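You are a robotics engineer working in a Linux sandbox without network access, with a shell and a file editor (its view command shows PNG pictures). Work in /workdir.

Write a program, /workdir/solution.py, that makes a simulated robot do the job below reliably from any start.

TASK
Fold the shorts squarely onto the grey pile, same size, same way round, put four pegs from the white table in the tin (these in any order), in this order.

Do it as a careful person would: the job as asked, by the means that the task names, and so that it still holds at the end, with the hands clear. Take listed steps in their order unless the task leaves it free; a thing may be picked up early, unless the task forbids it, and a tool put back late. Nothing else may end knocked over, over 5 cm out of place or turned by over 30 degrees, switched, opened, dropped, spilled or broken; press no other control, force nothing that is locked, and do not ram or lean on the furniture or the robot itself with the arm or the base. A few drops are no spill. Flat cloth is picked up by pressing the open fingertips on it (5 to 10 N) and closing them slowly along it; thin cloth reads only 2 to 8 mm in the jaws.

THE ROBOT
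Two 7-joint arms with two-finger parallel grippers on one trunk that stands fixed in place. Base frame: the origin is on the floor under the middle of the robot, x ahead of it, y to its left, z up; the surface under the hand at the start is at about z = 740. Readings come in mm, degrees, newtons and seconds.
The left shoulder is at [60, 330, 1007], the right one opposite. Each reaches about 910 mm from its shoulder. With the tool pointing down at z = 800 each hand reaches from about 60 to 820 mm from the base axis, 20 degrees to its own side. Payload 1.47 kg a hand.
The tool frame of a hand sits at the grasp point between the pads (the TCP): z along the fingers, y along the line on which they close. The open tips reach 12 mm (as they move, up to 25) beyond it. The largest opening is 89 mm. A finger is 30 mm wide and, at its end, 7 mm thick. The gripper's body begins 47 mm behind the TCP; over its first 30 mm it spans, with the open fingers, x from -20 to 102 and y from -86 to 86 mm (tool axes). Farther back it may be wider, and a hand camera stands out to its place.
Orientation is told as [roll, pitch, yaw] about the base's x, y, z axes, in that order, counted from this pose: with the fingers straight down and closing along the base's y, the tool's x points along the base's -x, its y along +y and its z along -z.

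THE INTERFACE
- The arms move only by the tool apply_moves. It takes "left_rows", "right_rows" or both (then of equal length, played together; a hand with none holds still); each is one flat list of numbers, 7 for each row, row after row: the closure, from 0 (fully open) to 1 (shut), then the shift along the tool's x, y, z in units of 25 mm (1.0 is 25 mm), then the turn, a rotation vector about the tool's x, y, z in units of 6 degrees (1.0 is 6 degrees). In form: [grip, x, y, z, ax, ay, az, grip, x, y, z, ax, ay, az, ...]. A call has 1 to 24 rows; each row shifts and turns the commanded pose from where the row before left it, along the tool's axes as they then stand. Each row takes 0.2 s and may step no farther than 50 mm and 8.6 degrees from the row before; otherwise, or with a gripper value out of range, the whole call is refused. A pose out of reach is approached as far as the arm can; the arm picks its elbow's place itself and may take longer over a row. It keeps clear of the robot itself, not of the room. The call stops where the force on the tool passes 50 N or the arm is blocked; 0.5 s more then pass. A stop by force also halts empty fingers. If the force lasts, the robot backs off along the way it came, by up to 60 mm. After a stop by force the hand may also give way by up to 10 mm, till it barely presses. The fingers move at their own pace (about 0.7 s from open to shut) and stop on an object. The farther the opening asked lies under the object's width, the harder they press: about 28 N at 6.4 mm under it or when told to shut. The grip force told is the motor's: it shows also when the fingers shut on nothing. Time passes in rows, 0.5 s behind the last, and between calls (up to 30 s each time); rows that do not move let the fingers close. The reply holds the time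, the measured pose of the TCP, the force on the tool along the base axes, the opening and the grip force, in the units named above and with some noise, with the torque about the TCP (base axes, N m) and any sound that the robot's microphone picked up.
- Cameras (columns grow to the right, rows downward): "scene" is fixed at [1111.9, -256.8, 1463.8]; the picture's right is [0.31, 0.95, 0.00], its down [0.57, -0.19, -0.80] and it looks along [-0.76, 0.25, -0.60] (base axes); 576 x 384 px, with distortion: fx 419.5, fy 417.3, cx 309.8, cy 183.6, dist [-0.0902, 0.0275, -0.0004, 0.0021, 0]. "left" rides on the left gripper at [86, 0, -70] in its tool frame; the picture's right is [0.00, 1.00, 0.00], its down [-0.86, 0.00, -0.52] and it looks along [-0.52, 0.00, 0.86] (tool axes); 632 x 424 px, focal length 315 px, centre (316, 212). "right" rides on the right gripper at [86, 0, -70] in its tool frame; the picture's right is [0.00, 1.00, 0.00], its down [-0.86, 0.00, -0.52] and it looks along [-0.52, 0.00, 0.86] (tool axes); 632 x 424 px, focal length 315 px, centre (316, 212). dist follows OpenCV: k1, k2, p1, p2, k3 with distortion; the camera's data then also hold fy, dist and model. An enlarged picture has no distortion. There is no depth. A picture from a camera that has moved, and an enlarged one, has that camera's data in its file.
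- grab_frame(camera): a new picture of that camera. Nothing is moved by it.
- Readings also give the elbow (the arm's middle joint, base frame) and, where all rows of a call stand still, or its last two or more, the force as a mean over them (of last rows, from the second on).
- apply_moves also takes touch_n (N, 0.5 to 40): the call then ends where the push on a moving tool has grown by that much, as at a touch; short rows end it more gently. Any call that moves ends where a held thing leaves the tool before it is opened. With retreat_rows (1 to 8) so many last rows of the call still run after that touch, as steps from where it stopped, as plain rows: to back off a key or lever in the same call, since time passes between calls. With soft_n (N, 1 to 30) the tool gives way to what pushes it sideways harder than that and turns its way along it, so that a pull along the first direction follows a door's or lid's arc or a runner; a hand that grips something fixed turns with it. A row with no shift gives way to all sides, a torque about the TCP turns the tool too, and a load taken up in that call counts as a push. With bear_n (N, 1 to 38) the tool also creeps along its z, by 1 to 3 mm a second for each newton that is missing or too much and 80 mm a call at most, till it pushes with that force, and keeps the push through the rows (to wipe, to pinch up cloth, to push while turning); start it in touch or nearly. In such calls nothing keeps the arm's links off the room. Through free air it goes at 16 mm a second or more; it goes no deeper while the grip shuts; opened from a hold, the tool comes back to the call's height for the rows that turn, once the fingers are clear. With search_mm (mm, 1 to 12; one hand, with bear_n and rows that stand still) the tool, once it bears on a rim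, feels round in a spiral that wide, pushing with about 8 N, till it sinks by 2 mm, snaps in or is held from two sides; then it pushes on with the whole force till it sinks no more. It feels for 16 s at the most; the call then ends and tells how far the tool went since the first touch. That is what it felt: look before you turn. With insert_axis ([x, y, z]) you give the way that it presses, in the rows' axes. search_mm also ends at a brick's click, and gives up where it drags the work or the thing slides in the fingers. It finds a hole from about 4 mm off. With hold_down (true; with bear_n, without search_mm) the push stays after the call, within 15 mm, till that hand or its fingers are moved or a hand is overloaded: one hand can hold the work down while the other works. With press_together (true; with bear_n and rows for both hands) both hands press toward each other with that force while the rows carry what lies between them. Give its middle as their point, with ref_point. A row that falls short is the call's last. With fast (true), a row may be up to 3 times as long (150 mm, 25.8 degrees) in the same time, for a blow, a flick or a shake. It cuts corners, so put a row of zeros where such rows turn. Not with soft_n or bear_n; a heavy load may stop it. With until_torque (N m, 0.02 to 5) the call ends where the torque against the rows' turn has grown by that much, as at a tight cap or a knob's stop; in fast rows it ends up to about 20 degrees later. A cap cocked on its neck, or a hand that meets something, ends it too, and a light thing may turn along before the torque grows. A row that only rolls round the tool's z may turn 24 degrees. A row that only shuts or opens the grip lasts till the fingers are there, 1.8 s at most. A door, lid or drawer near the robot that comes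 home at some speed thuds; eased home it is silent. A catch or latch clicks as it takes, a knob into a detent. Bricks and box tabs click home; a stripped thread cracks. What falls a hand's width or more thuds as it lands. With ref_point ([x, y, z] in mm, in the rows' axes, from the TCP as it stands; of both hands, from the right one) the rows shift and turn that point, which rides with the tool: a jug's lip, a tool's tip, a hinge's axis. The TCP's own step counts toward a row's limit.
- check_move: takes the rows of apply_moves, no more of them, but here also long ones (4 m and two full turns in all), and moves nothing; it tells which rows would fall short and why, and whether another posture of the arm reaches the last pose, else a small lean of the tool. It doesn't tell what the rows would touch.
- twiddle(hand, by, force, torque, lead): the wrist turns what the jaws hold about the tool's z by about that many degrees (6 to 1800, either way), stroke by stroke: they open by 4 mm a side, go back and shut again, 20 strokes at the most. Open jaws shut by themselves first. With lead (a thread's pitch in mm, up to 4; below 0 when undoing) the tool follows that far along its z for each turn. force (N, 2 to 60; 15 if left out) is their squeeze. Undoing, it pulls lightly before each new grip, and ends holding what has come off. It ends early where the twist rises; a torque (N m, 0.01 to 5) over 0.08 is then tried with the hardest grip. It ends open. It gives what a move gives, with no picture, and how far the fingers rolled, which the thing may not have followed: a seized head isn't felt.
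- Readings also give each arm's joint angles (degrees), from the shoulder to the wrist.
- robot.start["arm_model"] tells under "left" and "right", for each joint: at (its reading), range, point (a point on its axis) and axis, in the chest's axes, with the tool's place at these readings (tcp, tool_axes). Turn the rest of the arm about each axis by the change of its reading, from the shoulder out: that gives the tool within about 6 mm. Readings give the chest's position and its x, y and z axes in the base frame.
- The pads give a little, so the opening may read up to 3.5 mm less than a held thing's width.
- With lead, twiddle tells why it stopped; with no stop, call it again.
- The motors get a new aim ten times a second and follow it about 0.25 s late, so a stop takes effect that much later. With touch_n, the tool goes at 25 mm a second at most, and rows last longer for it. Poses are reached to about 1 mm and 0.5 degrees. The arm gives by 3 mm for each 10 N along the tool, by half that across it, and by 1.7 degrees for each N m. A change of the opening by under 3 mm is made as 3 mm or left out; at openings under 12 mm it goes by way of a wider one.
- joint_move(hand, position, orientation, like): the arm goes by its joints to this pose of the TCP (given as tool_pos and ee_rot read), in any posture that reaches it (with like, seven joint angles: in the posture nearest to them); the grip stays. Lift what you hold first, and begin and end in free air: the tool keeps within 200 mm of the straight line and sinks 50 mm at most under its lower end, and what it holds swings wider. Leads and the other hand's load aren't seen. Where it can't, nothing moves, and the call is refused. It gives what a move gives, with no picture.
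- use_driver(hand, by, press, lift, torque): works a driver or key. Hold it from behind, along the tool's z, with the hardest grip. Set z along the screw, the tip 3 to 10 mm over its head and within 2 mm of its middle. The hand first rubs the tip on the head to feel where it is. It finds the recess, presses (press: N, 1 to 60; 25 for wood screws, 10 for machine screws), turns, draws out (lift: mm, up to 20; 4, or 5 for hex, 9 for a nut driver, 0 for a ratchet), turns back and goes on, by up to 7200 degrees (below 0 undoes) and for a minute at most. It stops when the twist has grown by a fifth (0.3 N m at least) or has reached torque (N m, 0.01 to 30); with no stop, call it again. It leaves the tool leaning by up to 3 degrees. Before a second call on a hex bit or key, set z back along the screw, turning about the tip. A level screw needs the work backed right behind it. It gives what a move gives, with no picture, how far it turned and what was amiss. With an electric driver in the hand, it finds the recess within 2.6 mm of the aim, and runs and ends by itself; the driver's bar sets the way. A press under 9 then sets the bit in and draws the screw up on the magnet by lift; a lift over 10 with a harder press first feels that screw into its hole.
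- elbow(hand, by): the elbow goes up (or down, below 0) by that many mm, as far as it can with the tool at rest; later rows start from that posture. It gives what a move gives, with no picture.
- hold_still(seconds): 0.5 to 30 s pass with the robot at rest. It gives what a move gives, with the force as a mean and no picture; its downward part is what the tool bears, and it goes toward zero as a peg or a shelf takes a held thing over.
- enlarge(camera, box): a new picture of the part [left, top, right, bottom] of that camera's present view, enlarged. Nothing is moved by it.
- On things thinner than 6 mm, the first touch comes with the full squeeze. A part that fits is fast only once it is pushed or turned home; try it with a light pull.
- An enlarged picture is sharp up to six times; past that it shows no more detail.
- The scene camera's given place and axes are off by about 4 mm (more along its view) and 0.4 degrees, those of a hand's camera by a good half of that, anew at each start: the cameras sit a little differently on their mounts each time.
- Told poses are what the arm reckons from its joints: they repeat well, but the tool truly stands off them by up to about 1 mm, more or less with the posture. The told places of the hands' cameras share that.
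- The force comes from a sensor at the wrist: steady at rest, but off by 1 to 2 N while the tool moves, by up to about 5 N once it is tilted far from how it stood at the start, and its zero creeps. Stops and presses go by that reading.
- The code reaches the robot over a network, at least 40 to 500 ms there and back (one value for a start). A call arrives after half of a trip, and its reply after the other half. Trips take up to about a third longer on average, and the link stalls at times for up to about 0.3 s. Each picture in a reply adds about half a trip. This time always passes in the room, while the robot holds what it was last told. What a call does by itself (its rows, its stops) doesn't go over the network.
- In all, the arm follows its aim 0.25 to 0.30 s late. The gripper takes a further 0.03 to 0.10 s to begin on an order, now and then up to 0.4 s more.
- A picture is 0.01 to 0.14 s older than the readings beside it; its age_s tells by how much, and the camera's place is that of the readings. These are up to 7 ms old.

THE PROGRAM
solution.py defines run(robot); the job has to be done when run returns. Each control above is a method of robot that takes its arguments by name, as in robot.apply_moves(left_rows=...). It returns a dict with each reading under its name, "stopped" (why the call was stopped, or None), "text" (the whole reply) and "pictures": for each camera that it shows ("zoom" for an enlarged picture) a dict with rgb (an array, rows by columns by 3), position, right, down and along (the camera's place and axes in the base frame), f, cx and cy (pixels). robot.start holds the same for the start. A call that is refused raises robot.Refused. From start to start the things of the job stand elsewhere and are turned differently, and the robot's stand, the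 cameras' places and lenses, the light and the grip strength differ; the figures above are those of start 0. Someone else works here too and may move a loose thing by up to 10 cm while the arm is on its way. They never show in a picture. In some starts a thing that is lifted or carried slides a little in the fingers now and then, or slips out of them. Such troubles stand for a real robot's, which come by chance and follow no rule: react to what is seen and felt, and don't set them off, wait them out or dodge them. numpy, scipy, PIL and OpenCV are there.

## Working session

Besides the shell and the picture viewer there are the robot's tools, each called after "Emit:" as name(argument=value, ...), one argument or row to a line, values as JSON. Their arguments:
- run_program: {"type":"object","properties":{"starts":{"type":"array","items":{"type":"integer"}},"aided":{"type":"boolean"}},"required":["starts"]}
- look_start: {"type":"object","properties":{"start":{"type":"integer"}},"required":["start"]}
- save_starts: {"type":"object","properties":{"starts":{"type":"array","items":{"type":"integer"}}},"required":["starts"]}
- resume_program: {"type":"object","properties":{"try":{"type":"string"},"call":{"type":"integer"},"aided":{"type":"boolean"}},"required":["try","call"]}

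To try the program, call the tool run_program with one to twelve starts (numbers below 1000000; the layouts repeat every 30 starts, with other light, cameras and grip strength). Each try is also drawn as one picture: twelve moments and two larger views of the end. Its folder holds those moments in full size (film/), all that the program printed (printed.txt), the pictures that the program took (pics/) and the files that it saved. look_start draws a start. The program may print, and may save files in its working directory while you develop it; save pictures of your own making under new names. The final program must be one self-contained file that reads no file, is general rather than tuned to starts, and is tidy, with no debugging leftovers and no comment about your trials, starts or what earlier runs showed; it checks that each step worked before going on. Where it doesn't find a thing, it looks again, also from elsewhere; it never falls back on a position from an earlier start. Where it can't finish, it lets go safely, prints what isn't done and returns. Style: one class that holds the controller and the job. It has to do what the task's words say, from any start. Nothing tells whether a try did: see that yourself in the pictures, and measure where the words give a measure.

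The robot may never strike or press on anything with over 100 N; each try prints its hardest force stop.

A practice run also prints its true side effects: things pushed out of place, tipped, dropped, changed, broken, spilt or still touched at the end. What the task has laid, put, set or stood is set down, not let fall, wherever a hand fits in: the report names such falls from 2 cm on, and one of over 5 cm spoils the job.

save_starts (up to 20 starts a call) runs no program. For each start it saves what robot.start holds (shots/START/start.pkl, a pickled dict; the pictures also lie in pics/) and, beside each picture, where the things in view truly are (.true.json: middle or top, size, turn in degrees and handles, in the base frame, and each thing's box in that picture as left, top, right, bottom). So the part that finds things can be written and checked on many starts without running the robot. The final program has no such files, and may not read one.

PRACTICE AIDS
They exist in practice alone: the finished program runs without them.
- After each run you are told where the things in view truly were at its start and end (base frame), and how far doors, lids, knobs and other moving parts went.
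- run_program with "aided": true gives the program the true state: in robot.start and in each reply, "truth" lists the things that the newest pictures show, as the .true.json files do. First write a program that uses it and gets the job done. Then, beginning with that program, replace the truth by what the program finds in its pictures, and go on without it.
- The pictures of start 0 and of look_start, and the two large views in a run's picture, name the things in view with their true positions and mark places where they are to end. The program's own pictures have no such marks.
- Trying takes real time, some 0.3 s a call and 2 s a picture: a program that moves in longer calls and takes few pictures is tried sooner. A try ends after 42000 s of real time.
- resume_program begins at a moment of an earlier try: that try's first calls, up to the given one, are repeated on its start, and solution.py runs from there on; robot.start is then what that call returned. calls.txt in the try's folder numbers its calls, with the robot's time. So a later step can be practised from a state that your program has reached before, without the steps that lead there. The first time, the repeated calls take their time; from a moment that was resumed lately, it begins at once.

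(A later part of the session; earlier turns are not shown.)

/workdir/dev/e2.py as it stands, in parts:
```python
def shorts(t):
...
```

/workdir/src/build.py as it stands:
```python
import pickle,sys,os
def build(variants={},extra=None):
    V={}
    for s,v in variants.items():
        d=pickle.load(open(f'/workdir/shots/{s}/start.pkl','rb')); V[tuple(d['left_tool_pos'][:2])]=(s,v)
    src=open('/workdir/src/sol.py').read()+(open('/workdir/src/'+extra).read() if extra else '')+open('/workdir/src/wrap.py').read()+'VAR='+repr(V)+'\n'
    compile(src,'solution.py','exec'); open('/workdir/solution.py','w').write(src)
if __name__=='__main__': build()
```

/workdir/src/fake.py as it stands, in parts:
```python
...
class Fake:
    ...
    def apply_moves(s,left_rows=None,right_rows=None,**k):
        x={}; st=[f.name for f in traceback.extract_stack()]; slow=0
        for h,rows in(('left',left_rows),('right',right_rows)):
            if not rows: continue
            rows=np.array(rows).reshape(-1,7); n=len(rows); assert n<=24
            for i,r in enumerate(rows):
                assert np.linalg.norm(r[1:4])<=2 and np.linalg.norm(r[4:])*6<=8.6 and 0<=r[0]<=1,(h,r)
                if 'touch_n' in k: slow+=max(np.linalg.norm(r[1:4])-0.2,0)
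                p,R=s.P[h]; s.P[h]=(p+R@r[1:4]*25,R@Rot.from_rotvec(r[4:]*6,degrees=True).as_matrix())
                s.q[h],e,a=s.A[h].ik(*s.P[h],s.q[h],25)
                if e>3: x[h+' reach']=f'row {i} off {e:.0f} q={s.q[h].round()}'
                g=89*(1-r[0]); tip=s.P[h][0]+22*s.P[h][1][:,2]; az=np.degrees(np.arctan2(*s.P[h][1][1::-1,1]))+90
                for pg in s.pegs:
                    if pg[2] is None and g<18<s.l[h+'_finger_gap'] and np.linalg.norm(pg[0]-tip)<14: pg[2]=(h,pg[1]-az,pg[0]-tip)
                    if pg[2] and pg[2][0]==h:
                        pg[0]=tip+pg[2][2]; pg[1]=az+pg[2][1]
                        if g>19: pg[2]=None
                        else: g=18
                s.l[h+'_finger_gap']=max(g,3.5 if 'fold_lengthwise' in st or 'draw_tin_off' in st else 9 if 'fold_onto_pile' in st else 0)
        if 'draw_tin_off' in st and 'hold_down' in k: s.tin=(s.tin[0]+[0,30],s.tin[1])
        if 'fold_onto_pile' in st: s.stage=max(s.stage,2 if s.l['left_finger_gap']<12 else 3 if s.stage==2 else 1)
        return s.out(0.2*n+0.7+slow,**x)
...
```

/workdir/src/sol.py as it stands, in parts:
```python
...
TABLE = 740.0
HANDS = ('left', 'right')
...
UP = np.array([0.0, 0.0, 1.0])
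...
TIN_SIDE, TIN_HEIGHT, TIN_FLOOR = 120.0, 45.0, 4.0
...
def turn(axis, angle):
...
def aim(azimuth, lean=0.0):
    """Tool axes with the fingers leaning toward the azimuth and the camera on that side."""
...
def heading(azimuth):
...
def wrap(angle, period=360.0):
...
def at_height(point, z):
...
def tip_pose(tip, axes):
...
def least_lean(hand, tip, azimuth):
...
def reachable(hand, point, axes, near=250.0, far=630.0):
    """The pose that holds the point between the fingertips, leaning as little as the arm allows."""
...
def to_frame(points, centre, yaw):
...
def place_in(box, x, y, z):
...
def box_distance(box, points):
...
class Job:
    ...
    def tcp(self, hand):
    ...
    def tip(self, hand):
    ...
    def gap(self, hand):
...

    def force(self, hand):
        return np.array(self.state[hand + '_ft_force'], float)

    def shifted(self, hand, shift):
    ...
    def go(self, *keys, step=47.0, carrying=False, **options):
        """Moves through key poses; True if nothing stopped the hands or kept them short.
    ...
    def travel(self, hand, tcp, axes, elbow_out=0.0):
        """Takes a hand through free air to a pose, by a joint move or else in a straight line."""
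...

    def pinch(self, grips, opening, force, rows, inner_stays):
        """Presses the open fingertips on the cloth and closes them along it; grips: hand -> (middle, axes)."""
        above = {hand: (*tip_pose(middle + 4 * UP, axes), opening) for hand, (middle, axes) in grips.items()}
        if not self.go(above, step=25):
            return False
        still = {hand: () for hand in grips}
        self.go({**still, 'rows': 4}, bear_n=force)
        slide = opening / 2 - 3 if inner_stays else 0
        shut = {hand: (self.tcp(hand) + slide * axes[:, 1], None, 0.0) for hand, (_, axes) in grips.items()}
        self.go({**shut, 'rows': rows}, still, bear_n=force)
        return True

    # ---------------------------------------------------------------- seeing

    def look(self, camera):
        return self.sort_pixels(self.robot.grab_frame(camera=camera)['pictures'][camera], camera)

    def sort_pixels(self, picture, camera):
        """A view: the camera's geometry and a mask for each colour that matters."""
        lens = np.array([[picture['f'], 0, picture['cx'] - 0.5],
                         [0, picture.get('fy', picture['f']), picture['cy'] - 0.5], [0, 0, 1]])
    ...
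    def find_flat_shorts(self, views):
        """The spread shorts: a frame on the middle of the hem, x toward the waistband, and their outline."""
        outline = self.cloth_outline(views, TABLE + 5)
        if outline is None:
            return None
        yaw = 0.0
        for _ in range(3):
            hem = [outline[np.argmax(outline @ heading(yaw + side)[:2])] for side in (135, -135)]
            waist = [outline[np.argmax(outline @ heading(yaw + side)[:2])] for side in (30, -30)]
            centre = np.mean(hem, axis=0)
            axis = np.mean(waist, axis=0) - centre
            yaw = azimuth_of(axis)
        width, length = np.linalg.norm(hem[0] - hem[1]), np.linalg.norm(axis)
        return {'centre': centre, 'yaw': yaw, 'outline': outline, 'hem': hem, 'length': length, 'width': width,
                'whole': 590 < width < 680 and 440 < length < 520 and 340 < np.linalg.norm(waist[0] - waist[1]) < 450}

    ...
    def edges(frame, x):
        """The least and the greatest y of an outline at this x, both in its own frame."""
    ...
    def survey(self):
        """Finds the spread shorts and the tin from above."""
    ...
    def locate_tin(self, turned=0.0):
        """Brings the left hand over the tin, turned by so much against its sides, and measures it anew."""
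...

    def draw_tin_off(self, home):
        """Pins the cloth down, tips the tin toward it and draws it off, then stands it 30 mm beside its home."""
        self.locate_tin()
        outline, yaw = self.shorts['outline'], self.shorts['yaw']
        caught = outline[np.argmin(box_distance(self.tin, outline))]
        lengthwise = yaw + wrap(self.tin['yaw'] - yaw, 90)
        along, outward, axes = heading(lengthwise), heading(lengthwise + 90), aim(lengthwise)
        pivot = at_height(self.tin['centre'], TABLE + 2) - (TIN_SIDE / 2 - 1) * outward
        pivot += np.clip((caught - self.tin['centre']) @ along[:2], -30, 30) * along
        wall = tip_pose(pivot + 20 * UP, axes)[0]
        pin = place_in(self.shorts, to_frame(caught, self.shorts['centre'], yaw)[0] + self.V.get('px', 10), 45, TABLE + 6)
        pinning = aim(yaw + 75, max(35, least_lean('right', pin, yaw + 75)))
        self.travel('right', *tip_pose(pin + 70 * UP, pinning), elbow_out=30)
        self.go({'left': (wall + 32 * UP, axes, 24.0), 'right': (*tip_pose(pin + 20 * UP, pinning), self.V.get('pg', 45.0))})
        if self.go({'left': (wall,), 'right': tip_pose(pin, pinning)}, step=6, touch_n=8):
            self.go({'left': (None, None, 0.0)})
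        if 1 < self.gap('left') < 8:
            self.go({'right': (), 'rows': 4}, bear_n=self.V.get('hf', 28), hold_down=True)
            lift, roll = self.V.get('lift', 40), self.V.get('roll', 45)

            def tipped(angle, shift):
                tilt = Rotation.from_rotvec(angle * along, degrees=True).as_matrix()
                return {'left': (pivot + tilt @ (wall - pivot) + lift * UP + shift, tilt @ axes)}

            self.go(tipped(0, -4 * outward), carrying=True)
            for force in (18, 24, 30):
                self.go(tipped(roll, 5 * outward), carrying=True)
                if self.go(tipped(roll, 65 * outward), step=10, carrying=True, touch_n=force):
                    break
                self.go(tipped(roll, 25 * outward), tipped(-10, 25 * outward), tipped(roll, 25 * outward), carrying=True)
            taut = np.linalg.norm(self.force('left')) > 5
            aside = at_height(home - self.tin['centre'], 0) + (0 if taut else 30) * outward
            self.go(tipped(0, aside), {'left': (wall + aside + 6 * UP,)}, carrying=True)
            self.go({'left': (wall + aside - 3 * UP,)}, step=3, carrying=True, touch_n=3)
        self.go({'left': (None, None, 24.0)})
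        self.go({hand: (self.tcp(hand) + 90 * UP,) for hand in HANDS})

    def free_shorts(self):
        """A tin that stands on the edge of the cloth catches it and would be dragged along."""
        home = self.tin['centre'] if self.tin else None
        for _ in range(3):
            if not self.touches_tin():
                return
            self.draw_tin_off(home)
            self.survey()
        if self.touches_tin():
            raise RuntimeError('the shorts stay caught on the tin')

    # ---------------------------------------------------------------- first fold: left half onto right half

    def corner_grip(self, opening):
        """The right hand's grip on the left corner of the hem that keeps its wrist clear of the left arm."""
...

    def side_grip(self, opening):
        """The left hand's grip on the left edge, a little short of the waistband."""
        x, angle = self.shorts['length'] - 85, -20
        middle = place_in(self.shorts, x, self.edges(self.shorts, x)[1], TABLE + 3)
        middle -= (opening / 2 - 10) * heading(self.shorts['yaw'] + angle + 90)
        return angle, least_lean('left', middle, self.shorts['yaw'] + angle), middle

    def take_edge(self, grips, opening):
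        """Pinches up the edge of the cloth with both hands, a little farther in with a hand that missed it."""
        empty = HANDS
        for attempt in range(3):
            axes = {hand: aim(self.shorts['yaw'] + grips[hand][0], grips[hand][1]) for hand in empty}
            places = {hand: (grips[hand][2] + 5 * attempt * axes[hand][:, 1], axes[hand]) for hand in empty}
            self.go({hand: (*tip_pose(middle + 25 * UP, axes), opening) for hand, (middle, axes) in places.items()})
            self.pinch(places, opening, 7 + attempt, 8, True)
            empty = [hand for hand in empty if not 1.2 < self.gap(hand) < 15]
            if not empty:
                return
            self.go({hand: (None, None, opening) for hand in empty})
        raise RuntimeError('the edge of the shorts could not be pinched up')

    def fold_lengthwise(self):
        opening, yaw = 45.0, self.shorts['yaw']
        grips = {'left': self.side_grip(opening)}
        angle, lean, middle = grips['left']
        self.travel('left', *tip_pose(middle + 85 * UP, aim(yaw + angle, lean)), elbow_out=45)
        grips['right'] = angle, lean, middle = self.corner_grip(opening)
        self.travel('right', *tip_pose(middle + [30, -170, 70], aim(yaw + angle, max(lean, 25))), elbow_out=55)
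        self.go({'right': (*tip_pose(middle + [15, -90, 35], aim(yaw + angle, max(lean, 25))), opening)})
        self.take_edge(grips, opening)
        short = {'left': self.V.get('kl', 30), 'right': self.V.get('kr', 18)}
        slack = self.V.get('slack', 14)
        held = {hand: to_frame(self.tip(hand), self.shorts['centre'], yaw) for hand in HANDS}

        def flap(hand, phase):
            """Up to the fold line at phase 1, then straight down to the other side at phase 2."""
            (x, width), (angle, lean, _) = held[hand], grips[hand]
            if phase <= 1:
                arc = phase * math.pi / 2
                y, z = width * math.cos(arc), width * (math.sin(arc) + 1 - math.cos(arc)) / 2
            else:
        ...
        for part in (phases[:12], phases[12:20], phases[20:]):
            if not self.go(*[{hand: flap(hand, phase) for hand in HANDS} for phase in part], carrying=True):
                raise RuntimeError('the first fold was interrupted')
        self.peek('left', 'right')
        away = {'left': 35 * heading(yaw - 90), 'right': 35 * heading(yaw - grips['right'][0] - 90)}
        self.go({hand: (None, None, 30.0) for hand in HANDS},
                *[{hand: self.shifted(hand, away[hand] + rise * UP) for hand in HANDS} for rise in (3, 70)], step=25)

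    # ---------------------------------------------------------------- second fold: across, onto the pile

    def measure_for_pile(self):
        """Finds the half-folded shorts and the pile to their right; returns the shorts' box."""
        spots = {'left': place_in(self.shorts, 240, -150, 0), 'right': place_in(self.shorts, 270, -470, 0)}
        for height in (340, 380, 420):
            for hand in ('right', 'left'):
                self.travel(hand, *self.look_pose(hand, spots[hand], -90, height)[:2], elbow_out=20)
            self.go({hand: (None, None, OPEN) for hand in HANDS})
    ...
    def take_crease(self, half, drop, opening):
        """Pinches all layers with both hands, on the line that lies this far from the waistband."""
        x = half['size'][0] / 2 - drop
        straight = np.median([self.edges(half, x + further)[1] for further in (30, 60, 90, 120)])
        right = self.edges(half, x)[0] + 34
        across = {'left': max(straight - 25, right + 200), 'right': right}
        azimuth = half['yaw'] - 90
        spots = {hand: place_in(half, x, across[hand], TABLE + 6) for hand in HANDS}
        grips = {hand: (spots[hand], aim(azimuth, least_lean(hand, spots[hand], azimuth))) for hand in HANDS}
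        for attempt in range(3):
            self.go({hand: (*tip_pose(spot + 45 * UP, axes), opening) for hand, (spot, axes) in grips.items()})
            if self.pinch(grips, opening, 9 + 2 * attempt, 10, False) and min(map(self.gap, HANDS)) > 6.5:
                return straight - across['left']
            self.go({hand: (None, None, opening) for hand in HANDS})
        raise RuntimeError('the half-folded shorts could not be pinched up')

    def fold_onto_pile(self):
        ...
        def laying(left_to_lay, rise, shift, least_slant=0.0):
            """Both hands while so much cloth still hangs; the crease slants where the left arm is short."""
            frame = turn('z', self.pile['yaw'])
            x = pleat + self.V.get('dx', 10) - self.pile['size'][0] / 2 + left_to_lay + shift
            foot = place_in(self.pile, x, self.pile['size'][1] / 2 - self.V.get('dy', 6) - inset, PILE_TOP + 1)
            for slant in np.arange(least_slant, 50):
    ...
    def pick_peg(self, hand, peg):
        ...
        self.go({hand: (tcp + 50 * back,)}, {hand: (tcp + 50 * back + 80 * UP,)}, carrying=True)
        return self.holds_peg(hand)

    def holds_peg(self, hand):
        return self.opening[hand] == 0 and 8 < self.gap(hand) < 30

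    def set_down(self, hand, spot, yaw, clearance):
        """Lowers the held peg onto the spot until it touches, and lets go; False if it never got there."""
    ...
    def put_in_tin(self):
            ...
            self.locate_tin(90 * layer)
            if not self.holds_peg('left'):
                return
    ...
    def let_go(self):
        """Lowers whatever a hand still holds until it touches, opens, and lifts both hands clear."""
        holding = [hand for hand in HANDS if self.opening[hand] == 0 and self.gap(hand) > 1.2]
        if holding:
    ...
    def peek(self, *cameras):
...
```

```bash
cd /workdir; grep -B9 -A3 "^\[9\] up" runs/007_start3/log.txt | sed 's/q=\[[^]]*\]//g' | cut -c1-220; echo; grep -B8 -A6 "^\[48\]" runs/010_start24/log.txt | grep -v "  T " | sed 's/q=\[[^]]*\]//g' | cut -c1-220; grep -h "left the tool" runs/012_start29/calls.txt runs/012_start29/printed.txt | head -3; sed -n 10,14p runs/012_start29/calls.txt | cut -c1-300
```

```text
3 {'near': 'hem', 'aF': 260, 'gap2': 60, 'pile': (516, -345, -89)}
tilts {'left': 0, 'right': 18}
[1] jm t=2.2  | r tip=[ 400 -150  950] f=[-0.2, -0.2, 0.0] gap=88.8 gf=0.2 
[2] jm t=5.7  | l tip=[532 382 802] f=[0.1, 0.2, 0.1] gap=88.8 gf=0.1 
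[3] to t=9.2  | l tip=[532 381 803] f=[-0.2, 0.0, -0.1] gap=45.2 gf=0.1  | r tip=[288 411 794] f=[-0.7, -0.1, -0.1] gap=45.2 gf=0.1 
[4] down t=10.4  | l tip=[531 381 746] f=[-0.1, 0.1, 0.2] gap=45.2 gf=0.0  | r tip=[287 410 747] f=[-0.3, 0.1, -0.1] gap=45.2 gf=0.0 
[5] bear t=11.7  | l tip=[532 381 740] f=[-1.0, 0.0, 6.5] gap=45.6 gf=0.8  | r tip=[290 415 740] f=[-0.6, -2.0, 6.1] gap=45.6 gf=1.1 
[6] close t=14.1  | l tip=[528 365 742] f=[0.0, 2.9, 6.8] gap=7.6 gf=6.3  | r tip=[307 412 742] f=[-1.1, -0.4, 7.2] gap=2.4 gf=25.3 
[9] up t=15.9 stopped in row 4 (left hand): the held thing left the tool; the commanded pose is now the measured one | l tip=[527 348 818] f=[-0.1, 0.0, 0.0] gap=0.0 gf=15.1  | r tip=[305 384 824] f=[-0.3, -0.2, -1.0] ga
    f0 own_corners=[[306, 403, 827], [276, -196, 745], [753, -73, 745], [749, 321, 749]] neck=[752, 125, 742] top_z=838
    tin [678.0, 527.0, 762.0] 179.0 0
[11] flip t=22.1  | l tip=[527 -87 891] f=[0.1, 0.1, 0.7] gap=0.0 gf=15.0  | r tip=[ 311 -127  916] f=[-0.1, 0.3, -0.4] gap=2.0 gf=26.1 

   = find_tin None
   = loose_pegs [{'centre': [260.4, -230.8], 'size': [72.3, 21.1], 'yaw': 15.9, 'whole': True}, {'centre': [207.5, -150.5], 'size': [71.0, 19.0], 'yaw': 89.2, 'whole': True}]
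[44] gather_pegs>pick_peg t=95.1  | r [208,-151,764] f=[0,0,0] gap=35.7 
[45] gather_pegs>pick_peg t=96.8  | r [208,-150,742] f=[0,0,-1] gap=35.7 
[46] gather_pegs>pick_peg t=98.5  | r [207,-151,744] f=[0,0,0] gap=16.7 
[47] gather_pegs>pick_peg t=100.0  | r [207,-151,853] f=[0,0,0] gap=16.7 
   = pick_peg True
[48] gather_pegs>set_down t=102.7 stopped in row 10 (right hand): the held thing left the tool; the commanded pose is now th | r [322,45,808] f=[0,0,0] gap=0.0 
   = set_down False
[49] gather_pegs>pick_peg>hover JM t=105.5  | r [259,-231,851] f=[0,0,0] gap=0.0 
[50] gather_pegs>pick_peg>hover t=106.9  | r [259,-231,853] f=[0,0,0] gap=59.8 
[51] gather_pegs>pick_peg pic right
10 26.4 s apply_moves
11 28.1 s apply_moves
12 29.8 s apply_moves
13 31.9 s apply_moves
14 35.3 s apply_moves
```

```bash
cd /workdir; python - <<'EOF'
s=open('src/sol.py').read()
def between(a,b,new):
    global s
    i=s.index(a); j=s.index(b,i); s=s[:i]+new+s[j:]

between("    def pinch(self","    # ---------------------------------------------------------------- seeing",'''    def pinch(self, grips, force, rows, inner_stays):
        """Presses the open fingertips on the cloth and closes them along it; grips: hand -> (middle, axes, opening)."""
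        def above(height):
            return {hand: (*tip_pose(middle + height * UP, axes), opening)
                    for hand, (middle, axes, opening) in grips.items()}

        if not (self.go(above(35)) and self.go(above(4), step=25)):
            return
        still = {hand: () for hand in grips}
        self.go({**still, 'rows': 4}, bear_n=force)
        shut = {hand: (self.tcp(hand) + inner_stays * (opening / 2 - 3) * axes[:, 1], None, 0.0)
                for hand, (_, axes, opening) in grips.items()}
        self.go({**shut, 'rows': rows}, still, bear_n=force)

''')

between("    def draw_tin_off(self","    def free_shorts(self",'''    def draw_tin_off(self, home):
        """Pins the cloth down, tips the tin toward it and draws it off, then stands it 30 mm beside its home."""
        self.locate_tin()
        outline, yaw = self.shorts['outline'], self.shorts['yaw']
        caught = outline[np.argmin(box_distance(self.tin, outline))]
        lengthwise = yaw + wrap(self.tin['yaw'] - yaw, 90)
        along, outward, axes = heading(lengthwise), heading(lengthwise + 90), aim(lengthwise)
        pivot = at_height(self.tin['centre'], TABLE + 2) - (TIN_SIDE / 2 - 1) * outward
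        pivot += np.clip((caught - self.tin['centre']) @ along[:2], -30, 30) * along
        wall = tip_pose(pivot + 20 * UP, axes)[0]
        pin = place_in(self.shorts, to_frame(caught, self.shorts['centre'], yaw)[0] + 14, 55, TABLE + 6)
        pinning = aim(yaw + 75, max(35, least_lean('right', pin, yaw + 75)))

        def tipped(angle, shift):
            tilt = Rotation.from_rotvec(angle * along, degrees=True).as_matrix()
            return {'left': (pivot + tilt @ (wall - pivot) + 34 * UP + shift, tilt @ axes)}

        self.travel('right', *tip_pose(pin + 70 * UP, pinning), elbow_out=30)
        self.go({'left': (wall + 32 * UP, axes, 24.0), 'right': (*tip_pose(pin + 20 * UP, pinning), self.V.get('pg', 14.0))})
        if self.go({'left': (wall,), 'right': tip_pose(pin, pinning)}, step=6, touch_n=8):
            self.go({'left': (None, None, 0.0)})
        if self.holds('left'):
            if self.V.get('pin') == 'axis':
                try:
                    self.go({'right': (), 'rows': 4}, bear_n=24, hold_down=True, insert_axis=(pinning.T @ -UP).tolist())
                except self.robot.Refused:
                    self.V['pin'] = 'pos'
            if self.V.get('pin', 'pos') == 'pos':
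                self.go({'right': tip_pose(pin - 8 * UP, pinning)}, step=4)
                for _ in range(3):
                    missing = 20 - self.force('right')[2]
                    if missing > 5:
                        self.go({'right': (self.tcp('right') - 0.3 * 20 * UP,), 'rows': 2})
            self.go(tipped(0, -4 * outward), carrying=True)
        for force in (18, 24, 30):
            if not (self.holds('left') and self.go(tipped(45, 5 * outward), carrying=True)):
                break
            if self.go(tipped(45, 65 * outward), step=10, carrying=True, touch_n=force):
                break
            self.go(tipped(45, 25 * outward), tipped(-10, 25 * outward), carrying=True)
        if self.holds('left'):
            aside = at_height(home - self.tin['centre'], 0) + 30 * outward
            self.go(tipped(0, aside), {'left': (wall + aside + 6 * UP,)}, carrying=True)
            self.go({'left': (wall + aside - 3 * UP,)}, step=3, carrying=True, touch_n=3)
            self.go({'left': (None, None, 24.0)})
        self.go({hand: (self.tcp(hand) + 90 * UP,) for hand in HANDS})

''')

between("    def side_grip(self","    # ---------------------------------------------------------------- second fold",'''    def side_grip(self, opening):
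        """The left hand's grip on the left edge, a little short of the waistband."""
        x, angle = self.shorts['length'] - 85, -20
        middle = place_in(self.shorts, x, self.edges(self.shorts, x)[1], TABLE + 3)
        middle -= (opening / 2 - 10) * heading(self.shorts['yaw'] + angle + 90)
        return angle, least_lean('left', middle, self.shorts['yaw'] + angle), middle

    def take_edge(self):
        """Pinches up the left edge with both hands; returns each hand's turn against the shorts and its lean."""
        yaw, opening = self.shorts['yaw'], {'left': self.V.get('ol', 43.0), 'right': self.V.get('or', 33.0)}
        grips = {'left': self.side_grip(opening['left'])}
        angle, lean, middle = grips['left']
        self.travel('left', *tip_pose(middle + 85 * UP, aim(yaw + angle, lean)), elbow_out=45)
        grips['right'] = angle, lean, middle = self.corner_grip(opening['right'])
        self.travel('right', *tip_pose(middle + [30, -170, 70], aim(yaw + angle, max(lean, 25))), elbow_out=55)
        self.go({'right': (*tip_pose(middle + [15, -90, 40], aim(yaw + angle, max(lean, 25))), opening['right'])})
        for attempt in range(4):
            places = {hand: (middle - 3 * attempt * heading(yaw + angle + 90), aim(yaw + angle, lean),
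                             opening[hand] + 6 * attempt)
                      for hand, (angle, lean, middle) in grips.items() if not self.holds(hand)}
            if attempt:
                self.go({hand: (None, None, 24.0) for hand in places})
            self.pinch(places, 7 + attempt, 8, True)
            if all(map(self.holds, HANDS)):
                return {hand: grip[:2] for hand, grip in grips.items()}
        raise RuntimeError('the edge of the shorts could not be pinched up')

    def fold_lengthwise(self):
        """Lays the left half on the right half; if the cloth is lost early it is laid back, and False returned."""
        grips, yaw = self.take_edge(), self.shorts['yaw']
        held = {hand: to_frame(self.tip(hand), self.shorts['centre'], yaw) for hand in HANDS}
        short = {'left': self.V.get('kl', 20), 'right': self.V.get('kr', 6)}

        def flap(hand, phase, slack):
            """Up to the fold line at phase 1, then straight down to the other side at phase 2."""
            (x, width), (angle, lean) = held[hand], grips[hand]
            if phase <= 1:
                arc = phase * math.pi / 2
                y, z = width * math.cos(arc), width * (math.sin(arc) + 1 - math.cos(arc)) / 2
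            else:
                y, z = (1 - phase) * (width - short[hand]), (2 - phase) * width + (phase - 1) * 18
            if hand == 'left':
                outward_lean, last_lean, last_angle = lean * (1 - phase / 2), 0, -10
            else:
                outward_lean = np.interp(phase, [0, 0.6, 1.1, 1.8], [lean, 45, 40, 0])
                last_lean, last_angle = np.interp(phase, [1.4, 1.95], [0, lean]), -angle
                x += np.interp(phase, [0.5, 1.7], [0, self.V.get('slack', 8)])
            spin = np.interp(phase, [0.8, 1.9], [0, last_angle - angle])
            axes = turn('z', yaw + angle) @ turn('y', -outward_lean) @ aim(spin, last_lean)
            return reachable(hand, place_in(self.shorts, x, y + slack, TABLE + 2 + z), axes, near=200, far=635)

        path = [{hand: flap(hand, phase, self.V.get('d', 25) * min(phase, 1) ** 2) for hand in HANDS}
                for phase in np.linspace(0, 2, 27)] + [{hand: flap(hand, 2, 0) for hand in HANDS}]
        if not self.go(*path[1:], carrying=True):
            reached = np.argmin([np.linalg.norm(key['left'][0] - self.tcp('left')) for key in path])
            if reached < 19:
                self.go(*path[reached::-1])
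                self.let_go()
                return False
            self.go(*path[reached:])
        self.peek('left', 'right')
        away = {'left': heading(yaw - 90), 'right': heading(yaw - 135)}
        self.go({hand: (None, None, 24.0) for hand in HANDS},
                *[{hand: self.shifted(hand, far * away[hand] + rise * UP) for hand in HANDS}
                  for far, rise in ((12, -3), (38, -3), (38, 60))], step=20)
        return True

    def smooth(self):
        """Strokes the upper layer outward with shut fingers, which rolls out ridges and a turned-up edge."""
        axes = turn('z', self.shorts['yaw']) @ turn('x', 15) @ aim(0)

        def over(x, y, height):
            return {'right': (*reachable('right', place_in(self.shorts, x, y, TABLE + height), axes, near=200), 0.0)}

        self.go({'left': reachable('left', place_in(self.shorts, 370, 170, TABLE + 170), self.axes('left')),
                 **over(80, -130, 70)})
        if self.V.get('spy'):
            self.robot.enlarge(camera='scene', box=[0, 0, 576, 384]) if 0 else self.peek('scene')
        keys = []
        for x in (80, 210, 340):
            end = self.edges(self.shorts, x)[0] + 15
            keys += [over(x, -35, 45), over(x, -55, 15), {**over(x, end, 15), 'rows': 8}, over(x, end, 50)]
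        self.go(*keys)

''')

s=s.replace('''        grips = {hand: (spots[hand], aim(azimuth, least_lean(hand, spots[hand], azimuth))) for hand in HANDS}
        for attempt in range(3):
            self.go({hand: (*tip_pose(spot + 45 * UP, axes), opening) for hand, (spot, axes) in grips.items()})
            if self.pinch(grips, opening, 9 + 2 * attempt, 10, False) and min(map(self.gap, HANDS)) > 6.5:
''','''        grips = {hand: (spot, aim(azimuth, least_lean(hand, spot, azimuth)), opening) for hand, spot in spots.items()}
        for attempt in range(3):
            self.pinch(grips, 9 + 2 * attempt, 10, False)
            if all(self.holds(hand, 6.5) for hand in HANDS):
''')
s=s.replace("self.V.get('dx', 10)","self.V.get('dx', 3)").replace("self.V.get('dy', 6)","self.V.get('dy', 4)")
s=s.replace('''    def force(self, hand):''','''    def holds(self, hand, thickness=1.2):
        return self.opening[hand] == 0 and thickness < self.gap(hand) < 30

    def force(self, hand):''')
s=s.replace('''    def holds_peg(self, hand):
        return self.opening[hand] == 0 and 8 < self.gap(hand) < 30

''','')
s=s.replace("self.holds_peg(hand)","self.holds(hand, 8)").replace("self.holds_peg('left')","self.holds('left', 8)")
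s=s.replace("holding = [hand for hand in HANDS if self.opening[hand] == 0 and self.gap(hand) > 1.2]","holding = list(filter(self.holds, HANDS))")
s=s.replace('''            self.survey()
            self.free_shorts()
            self.fold_lengthwise()
            self.fold_onto_pile()
''','''            for _ in range(3):
                self.survey()
                self.free_shorts()
                if self.fold_lengthwise():
                    break
            self.smooth()
            self.fold_onto_pile()
''')
s=s.replace("""        if self.V.get('spy'):
            self.robot.enlarge(camera='scene', box=[0, 0, 576, 384]) if 0 else self.peek('scene')
""","""        self.peek('scene')
""")
open('src/sol.py','w').write(s)
EOF
grep -n "missing" -B6 -A4 src/sol.py
```

```text
455-                    self.go({'right': (), 'rows': 4}, bear_n=24, hold_down=True, insert_axis=(pinning.T @ -UP).tolist())
456-                except self.robot.Refused:
457-                    self.V['pin'] = 'pos'
458-            if self.V.get('pin', 'pos') == 'pos':
459-                self.go({'right': tip_pose(pin - 8 * UP, pinning)}, step=4)
460-                for _ in range(3):
461:                    missing = 20 - self.force('right')[2]
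462:                    if missing > 5:
463-                        self.go({'right': (self.tcp('right') - 0.3 * 20 * UP,), 'rows': 2})
464-            self.go(tipped(0, -4 * outward), carrying=True)
465-        for force in (18, 24, 30):
466-            if not (self.holds('left') and self.go(tipped(45, 5 * outward), carrying=True)):
```

```bash
cd /workdir; python - <<'EOF'
s=open('src/sol.py').read()
s=s.replace("""                self.go({'right': tip_pose(pin - 8 * UP, pinning)}, step=4)
                for _ in range(3):
                    missing = 20 - self.force('right')[2]
                    if missing > 5:
                        self.go({'right': (self.tcp('right') - 0.3 * 20 * UP,), 'rows': 2})
""","""                for depth in (10, 3, 3):
                    if self.force('right')[2] < 15:
                        self.go({'right': (self.tcp('right') - depth * UP,)}, step=3)
""")
open('src/sol.py','w').write(s)
f=open('src/fake.py').read()
f=f.replace("if 'draw_tin_off' in st and 'hold_down' in k: s.tin","if 'draw_tin_off' in st and k.get('touch_n')==3: s.tin")
open('src/fake.py','w').write(f)
EOF
cat > tmp/b.py <<'EOF'
import sys; sys.path.insert(0,'/workdir/src')
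from build import build
V={0:dict(pin='axis'),29:dict(),9:dict(d=35),14:dict(pin='axis',d=15),20:dict(),22:dict(pin='axis',d=35),23:dict(d=15),
24:dict(),27:dict(d=35),11:dict(),122:dict(),123:dict(d=35)}
build(V); print(list(V))
EOF
python tmp/b.py; (python src/fake.py 0 29 9 14 20 22 13 > tmp/f1.txt 2>&1 &  python src/fake.py 23 24 27 11 17 16 25 > tmp/f2.txt 2>&1; wait); cat tmp/f1.txt tmp/f2.txt
```

```text
[0, 29, 9, 14, 20, 22, 23, 24, 27, 11, 122, 123]
misfit [-1. -7.  1.  2.]
== 0 [325.  20.] t=234 in tin 4
[13] free_shorts>draw_tin_off t=22.7  !!reach clear: -8 fl cam
misfit [-0. -6.  5.  5.]
== 29 [325.  70.] t=254 in tin 4
misfit [-2. -6.  3.  2.]
== 9 [225.  20.] t=237 in tin 4
[32] fold_lengthwise t=59.8  !!right reach: row 8 off 43 q=[173. -15. -88. 128. 103. -29. -97.]
[39] smooth t=74.6  !!right reach: row 2 off 8 q=[ 173.  -31. -115.  124.  145.  -33.  -99.]
[40] smooth t=79.7  !!right reach: row 13 off 5 q=[ 173.  -83.  -97.   64.  108.  -75. -125.]
misfit [-1. -4.  1. -0.]
== 14 [225.  70.] t=255 in tin 4
[13] free_shorts>draw_tin_off t=22.7  !!reach clear: -8 fl cam
misfit [-1. -4.  2. -0.]
== 20 [225. 120.] t=237 in tin 4
misfit [-1. -6.  2.  1.]
== 22 [325. 170.] t=235 in tin 4
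[13] free_shorts>draw_tin_off t=22.7  !!reach clear: -7 fl cam
misfit [ 1. -5.  5.  3.]
== 13 [275. -30.] t=256 in tin 4
misfit [-2. -6.  3.  2.]
== 23 [275. -30.] t=256 in tin 4
misfit [-1. -6.  3.  1.]
== 24 [225. 170.] t=182 in tin 4
misfit [-1. -5.  1.  0.]
== 27 [225. 170.] t=225 in tin 4
misfit [-2. -7.  5.  3.]
== 11 [375.  70.] t=258 in tin 4
misfit [-0. -5.  5.  3.]
== 17 [325. -30.] t=222 in tin 4
[12] fold_lengthwise t=26.8  !!right reach: row 9 off 166 q=[ 173.   35. -128.  153.   47.   12.  -15.]
misfit [-2. -6.  2.  1.]
== 16 [375.  20.] t=224 in tin 4
misfit [-2. -6.  2.  1.]
== 25 [ 375. -130.] t=255 in tin 4
[33] fold_lengthwise t=61.3  !!left reach: row 3 off 110 q=[42. 98. -1. 21.  0. 15. 33.]
[36] fold_lengthwise t=63.6  !!left reach: row 7 off 212 q=[ 43. 107.  -4.   4.   0.  31.  37.]
[37] smooth t=66.1  !!left reach: row 8 off 447 q=[ 26. 116.  26.  -1.  22. 150.  15.]
[55] fold_onto_pile t=104.8  !!left reach: row 14 off 204 q=[ 54. 113. -26.  -1.  -0.  27.  36.]
[56] fold_onto_pile t=107.3  !!left reach: row 8 off 42 q=[ 62. 100. -31.  -1.   2.  26.  38.]
[57] misfit t=110.0  !!left reach: row 9 off 224 q=[ 29.  95. -13.  -1.  25. 147.   6.]
```

```bash
cd /workdir; python - <<'EOF'
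s=open('src/sol.py').read()
s=s.replace("[0] + 14, 55, TABLE + 6)","[0] + 14, 50, TABLE + 6)")
s=s.replace("def flap(hand, phase, slack):","def flap(hand, phase, slack, mirrored):")
s=s.replace("np.interp(phase, [1.4, 1.95], [0, lean]), -angle","np.interp(phase, [1.4, 1.95], [0, mirrored * lean]), -angle")
s=s.replace('''        path = [{hand: flap(hand, phase, self.V.get('d', 25) * min(phase, 1) ** 2) for hand in HANDS}
                for phase in np.linspace(0, 2, 27)] + [{hand: flap(hand, 2, 0) for hand in HANDS}]
        if not self.go(*path[1:], carrying=True):
            reached = np.argmin([np.linalg.norm(key['left'][0] - self.tcp('left')) for key in path])
            if reached < 19:
                self.go(*path[reached::-1])
                self.let_go()
                return False
            self.go(*path[reached:])
''','''        steps = [(phase, self.V.get('d', 25) * min(phase, 1) ** 2) for phase in np.linspace(0, 2, 27)] + [(2, 0)]
        path, upright = ([{hand: flap(hand, *step, mirrored) for hand in HANDS} for step in steps] for mirrored in (1, 0))
        if not self.go(*path[1:], carrying=True):
            reached = np.argmin([np.linalg.norm(key['left'][0] - self.tcp('left')) for key in path])
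            if reached < 19:
                self.go(*path[reached::-1])
                self.let_go()
                return False
            self.go(*upright[reached:])
''')
open('src/sol.py','w').write(s)
EOF
sed -i 's/,23:dict(d=15)/,17:dict(d=15)/' tmp/b.py; python tmp/b.py; python src/fake.py 0 122
```

```text
[0, 29, 9, 14, 20, 22, 17, 24, 27, 11, 122, 123]
misfit [-1. -7.  1.  2.]
== 0 [325.  20.] t=234 in tin 4
[13] free_shorts>draw_tin_off t=22.7  !!reach clear: -4 fl cam
misfit [-1. -5.  2.  0.]
== 122 [275.  70.] t=204 in tin 4
```

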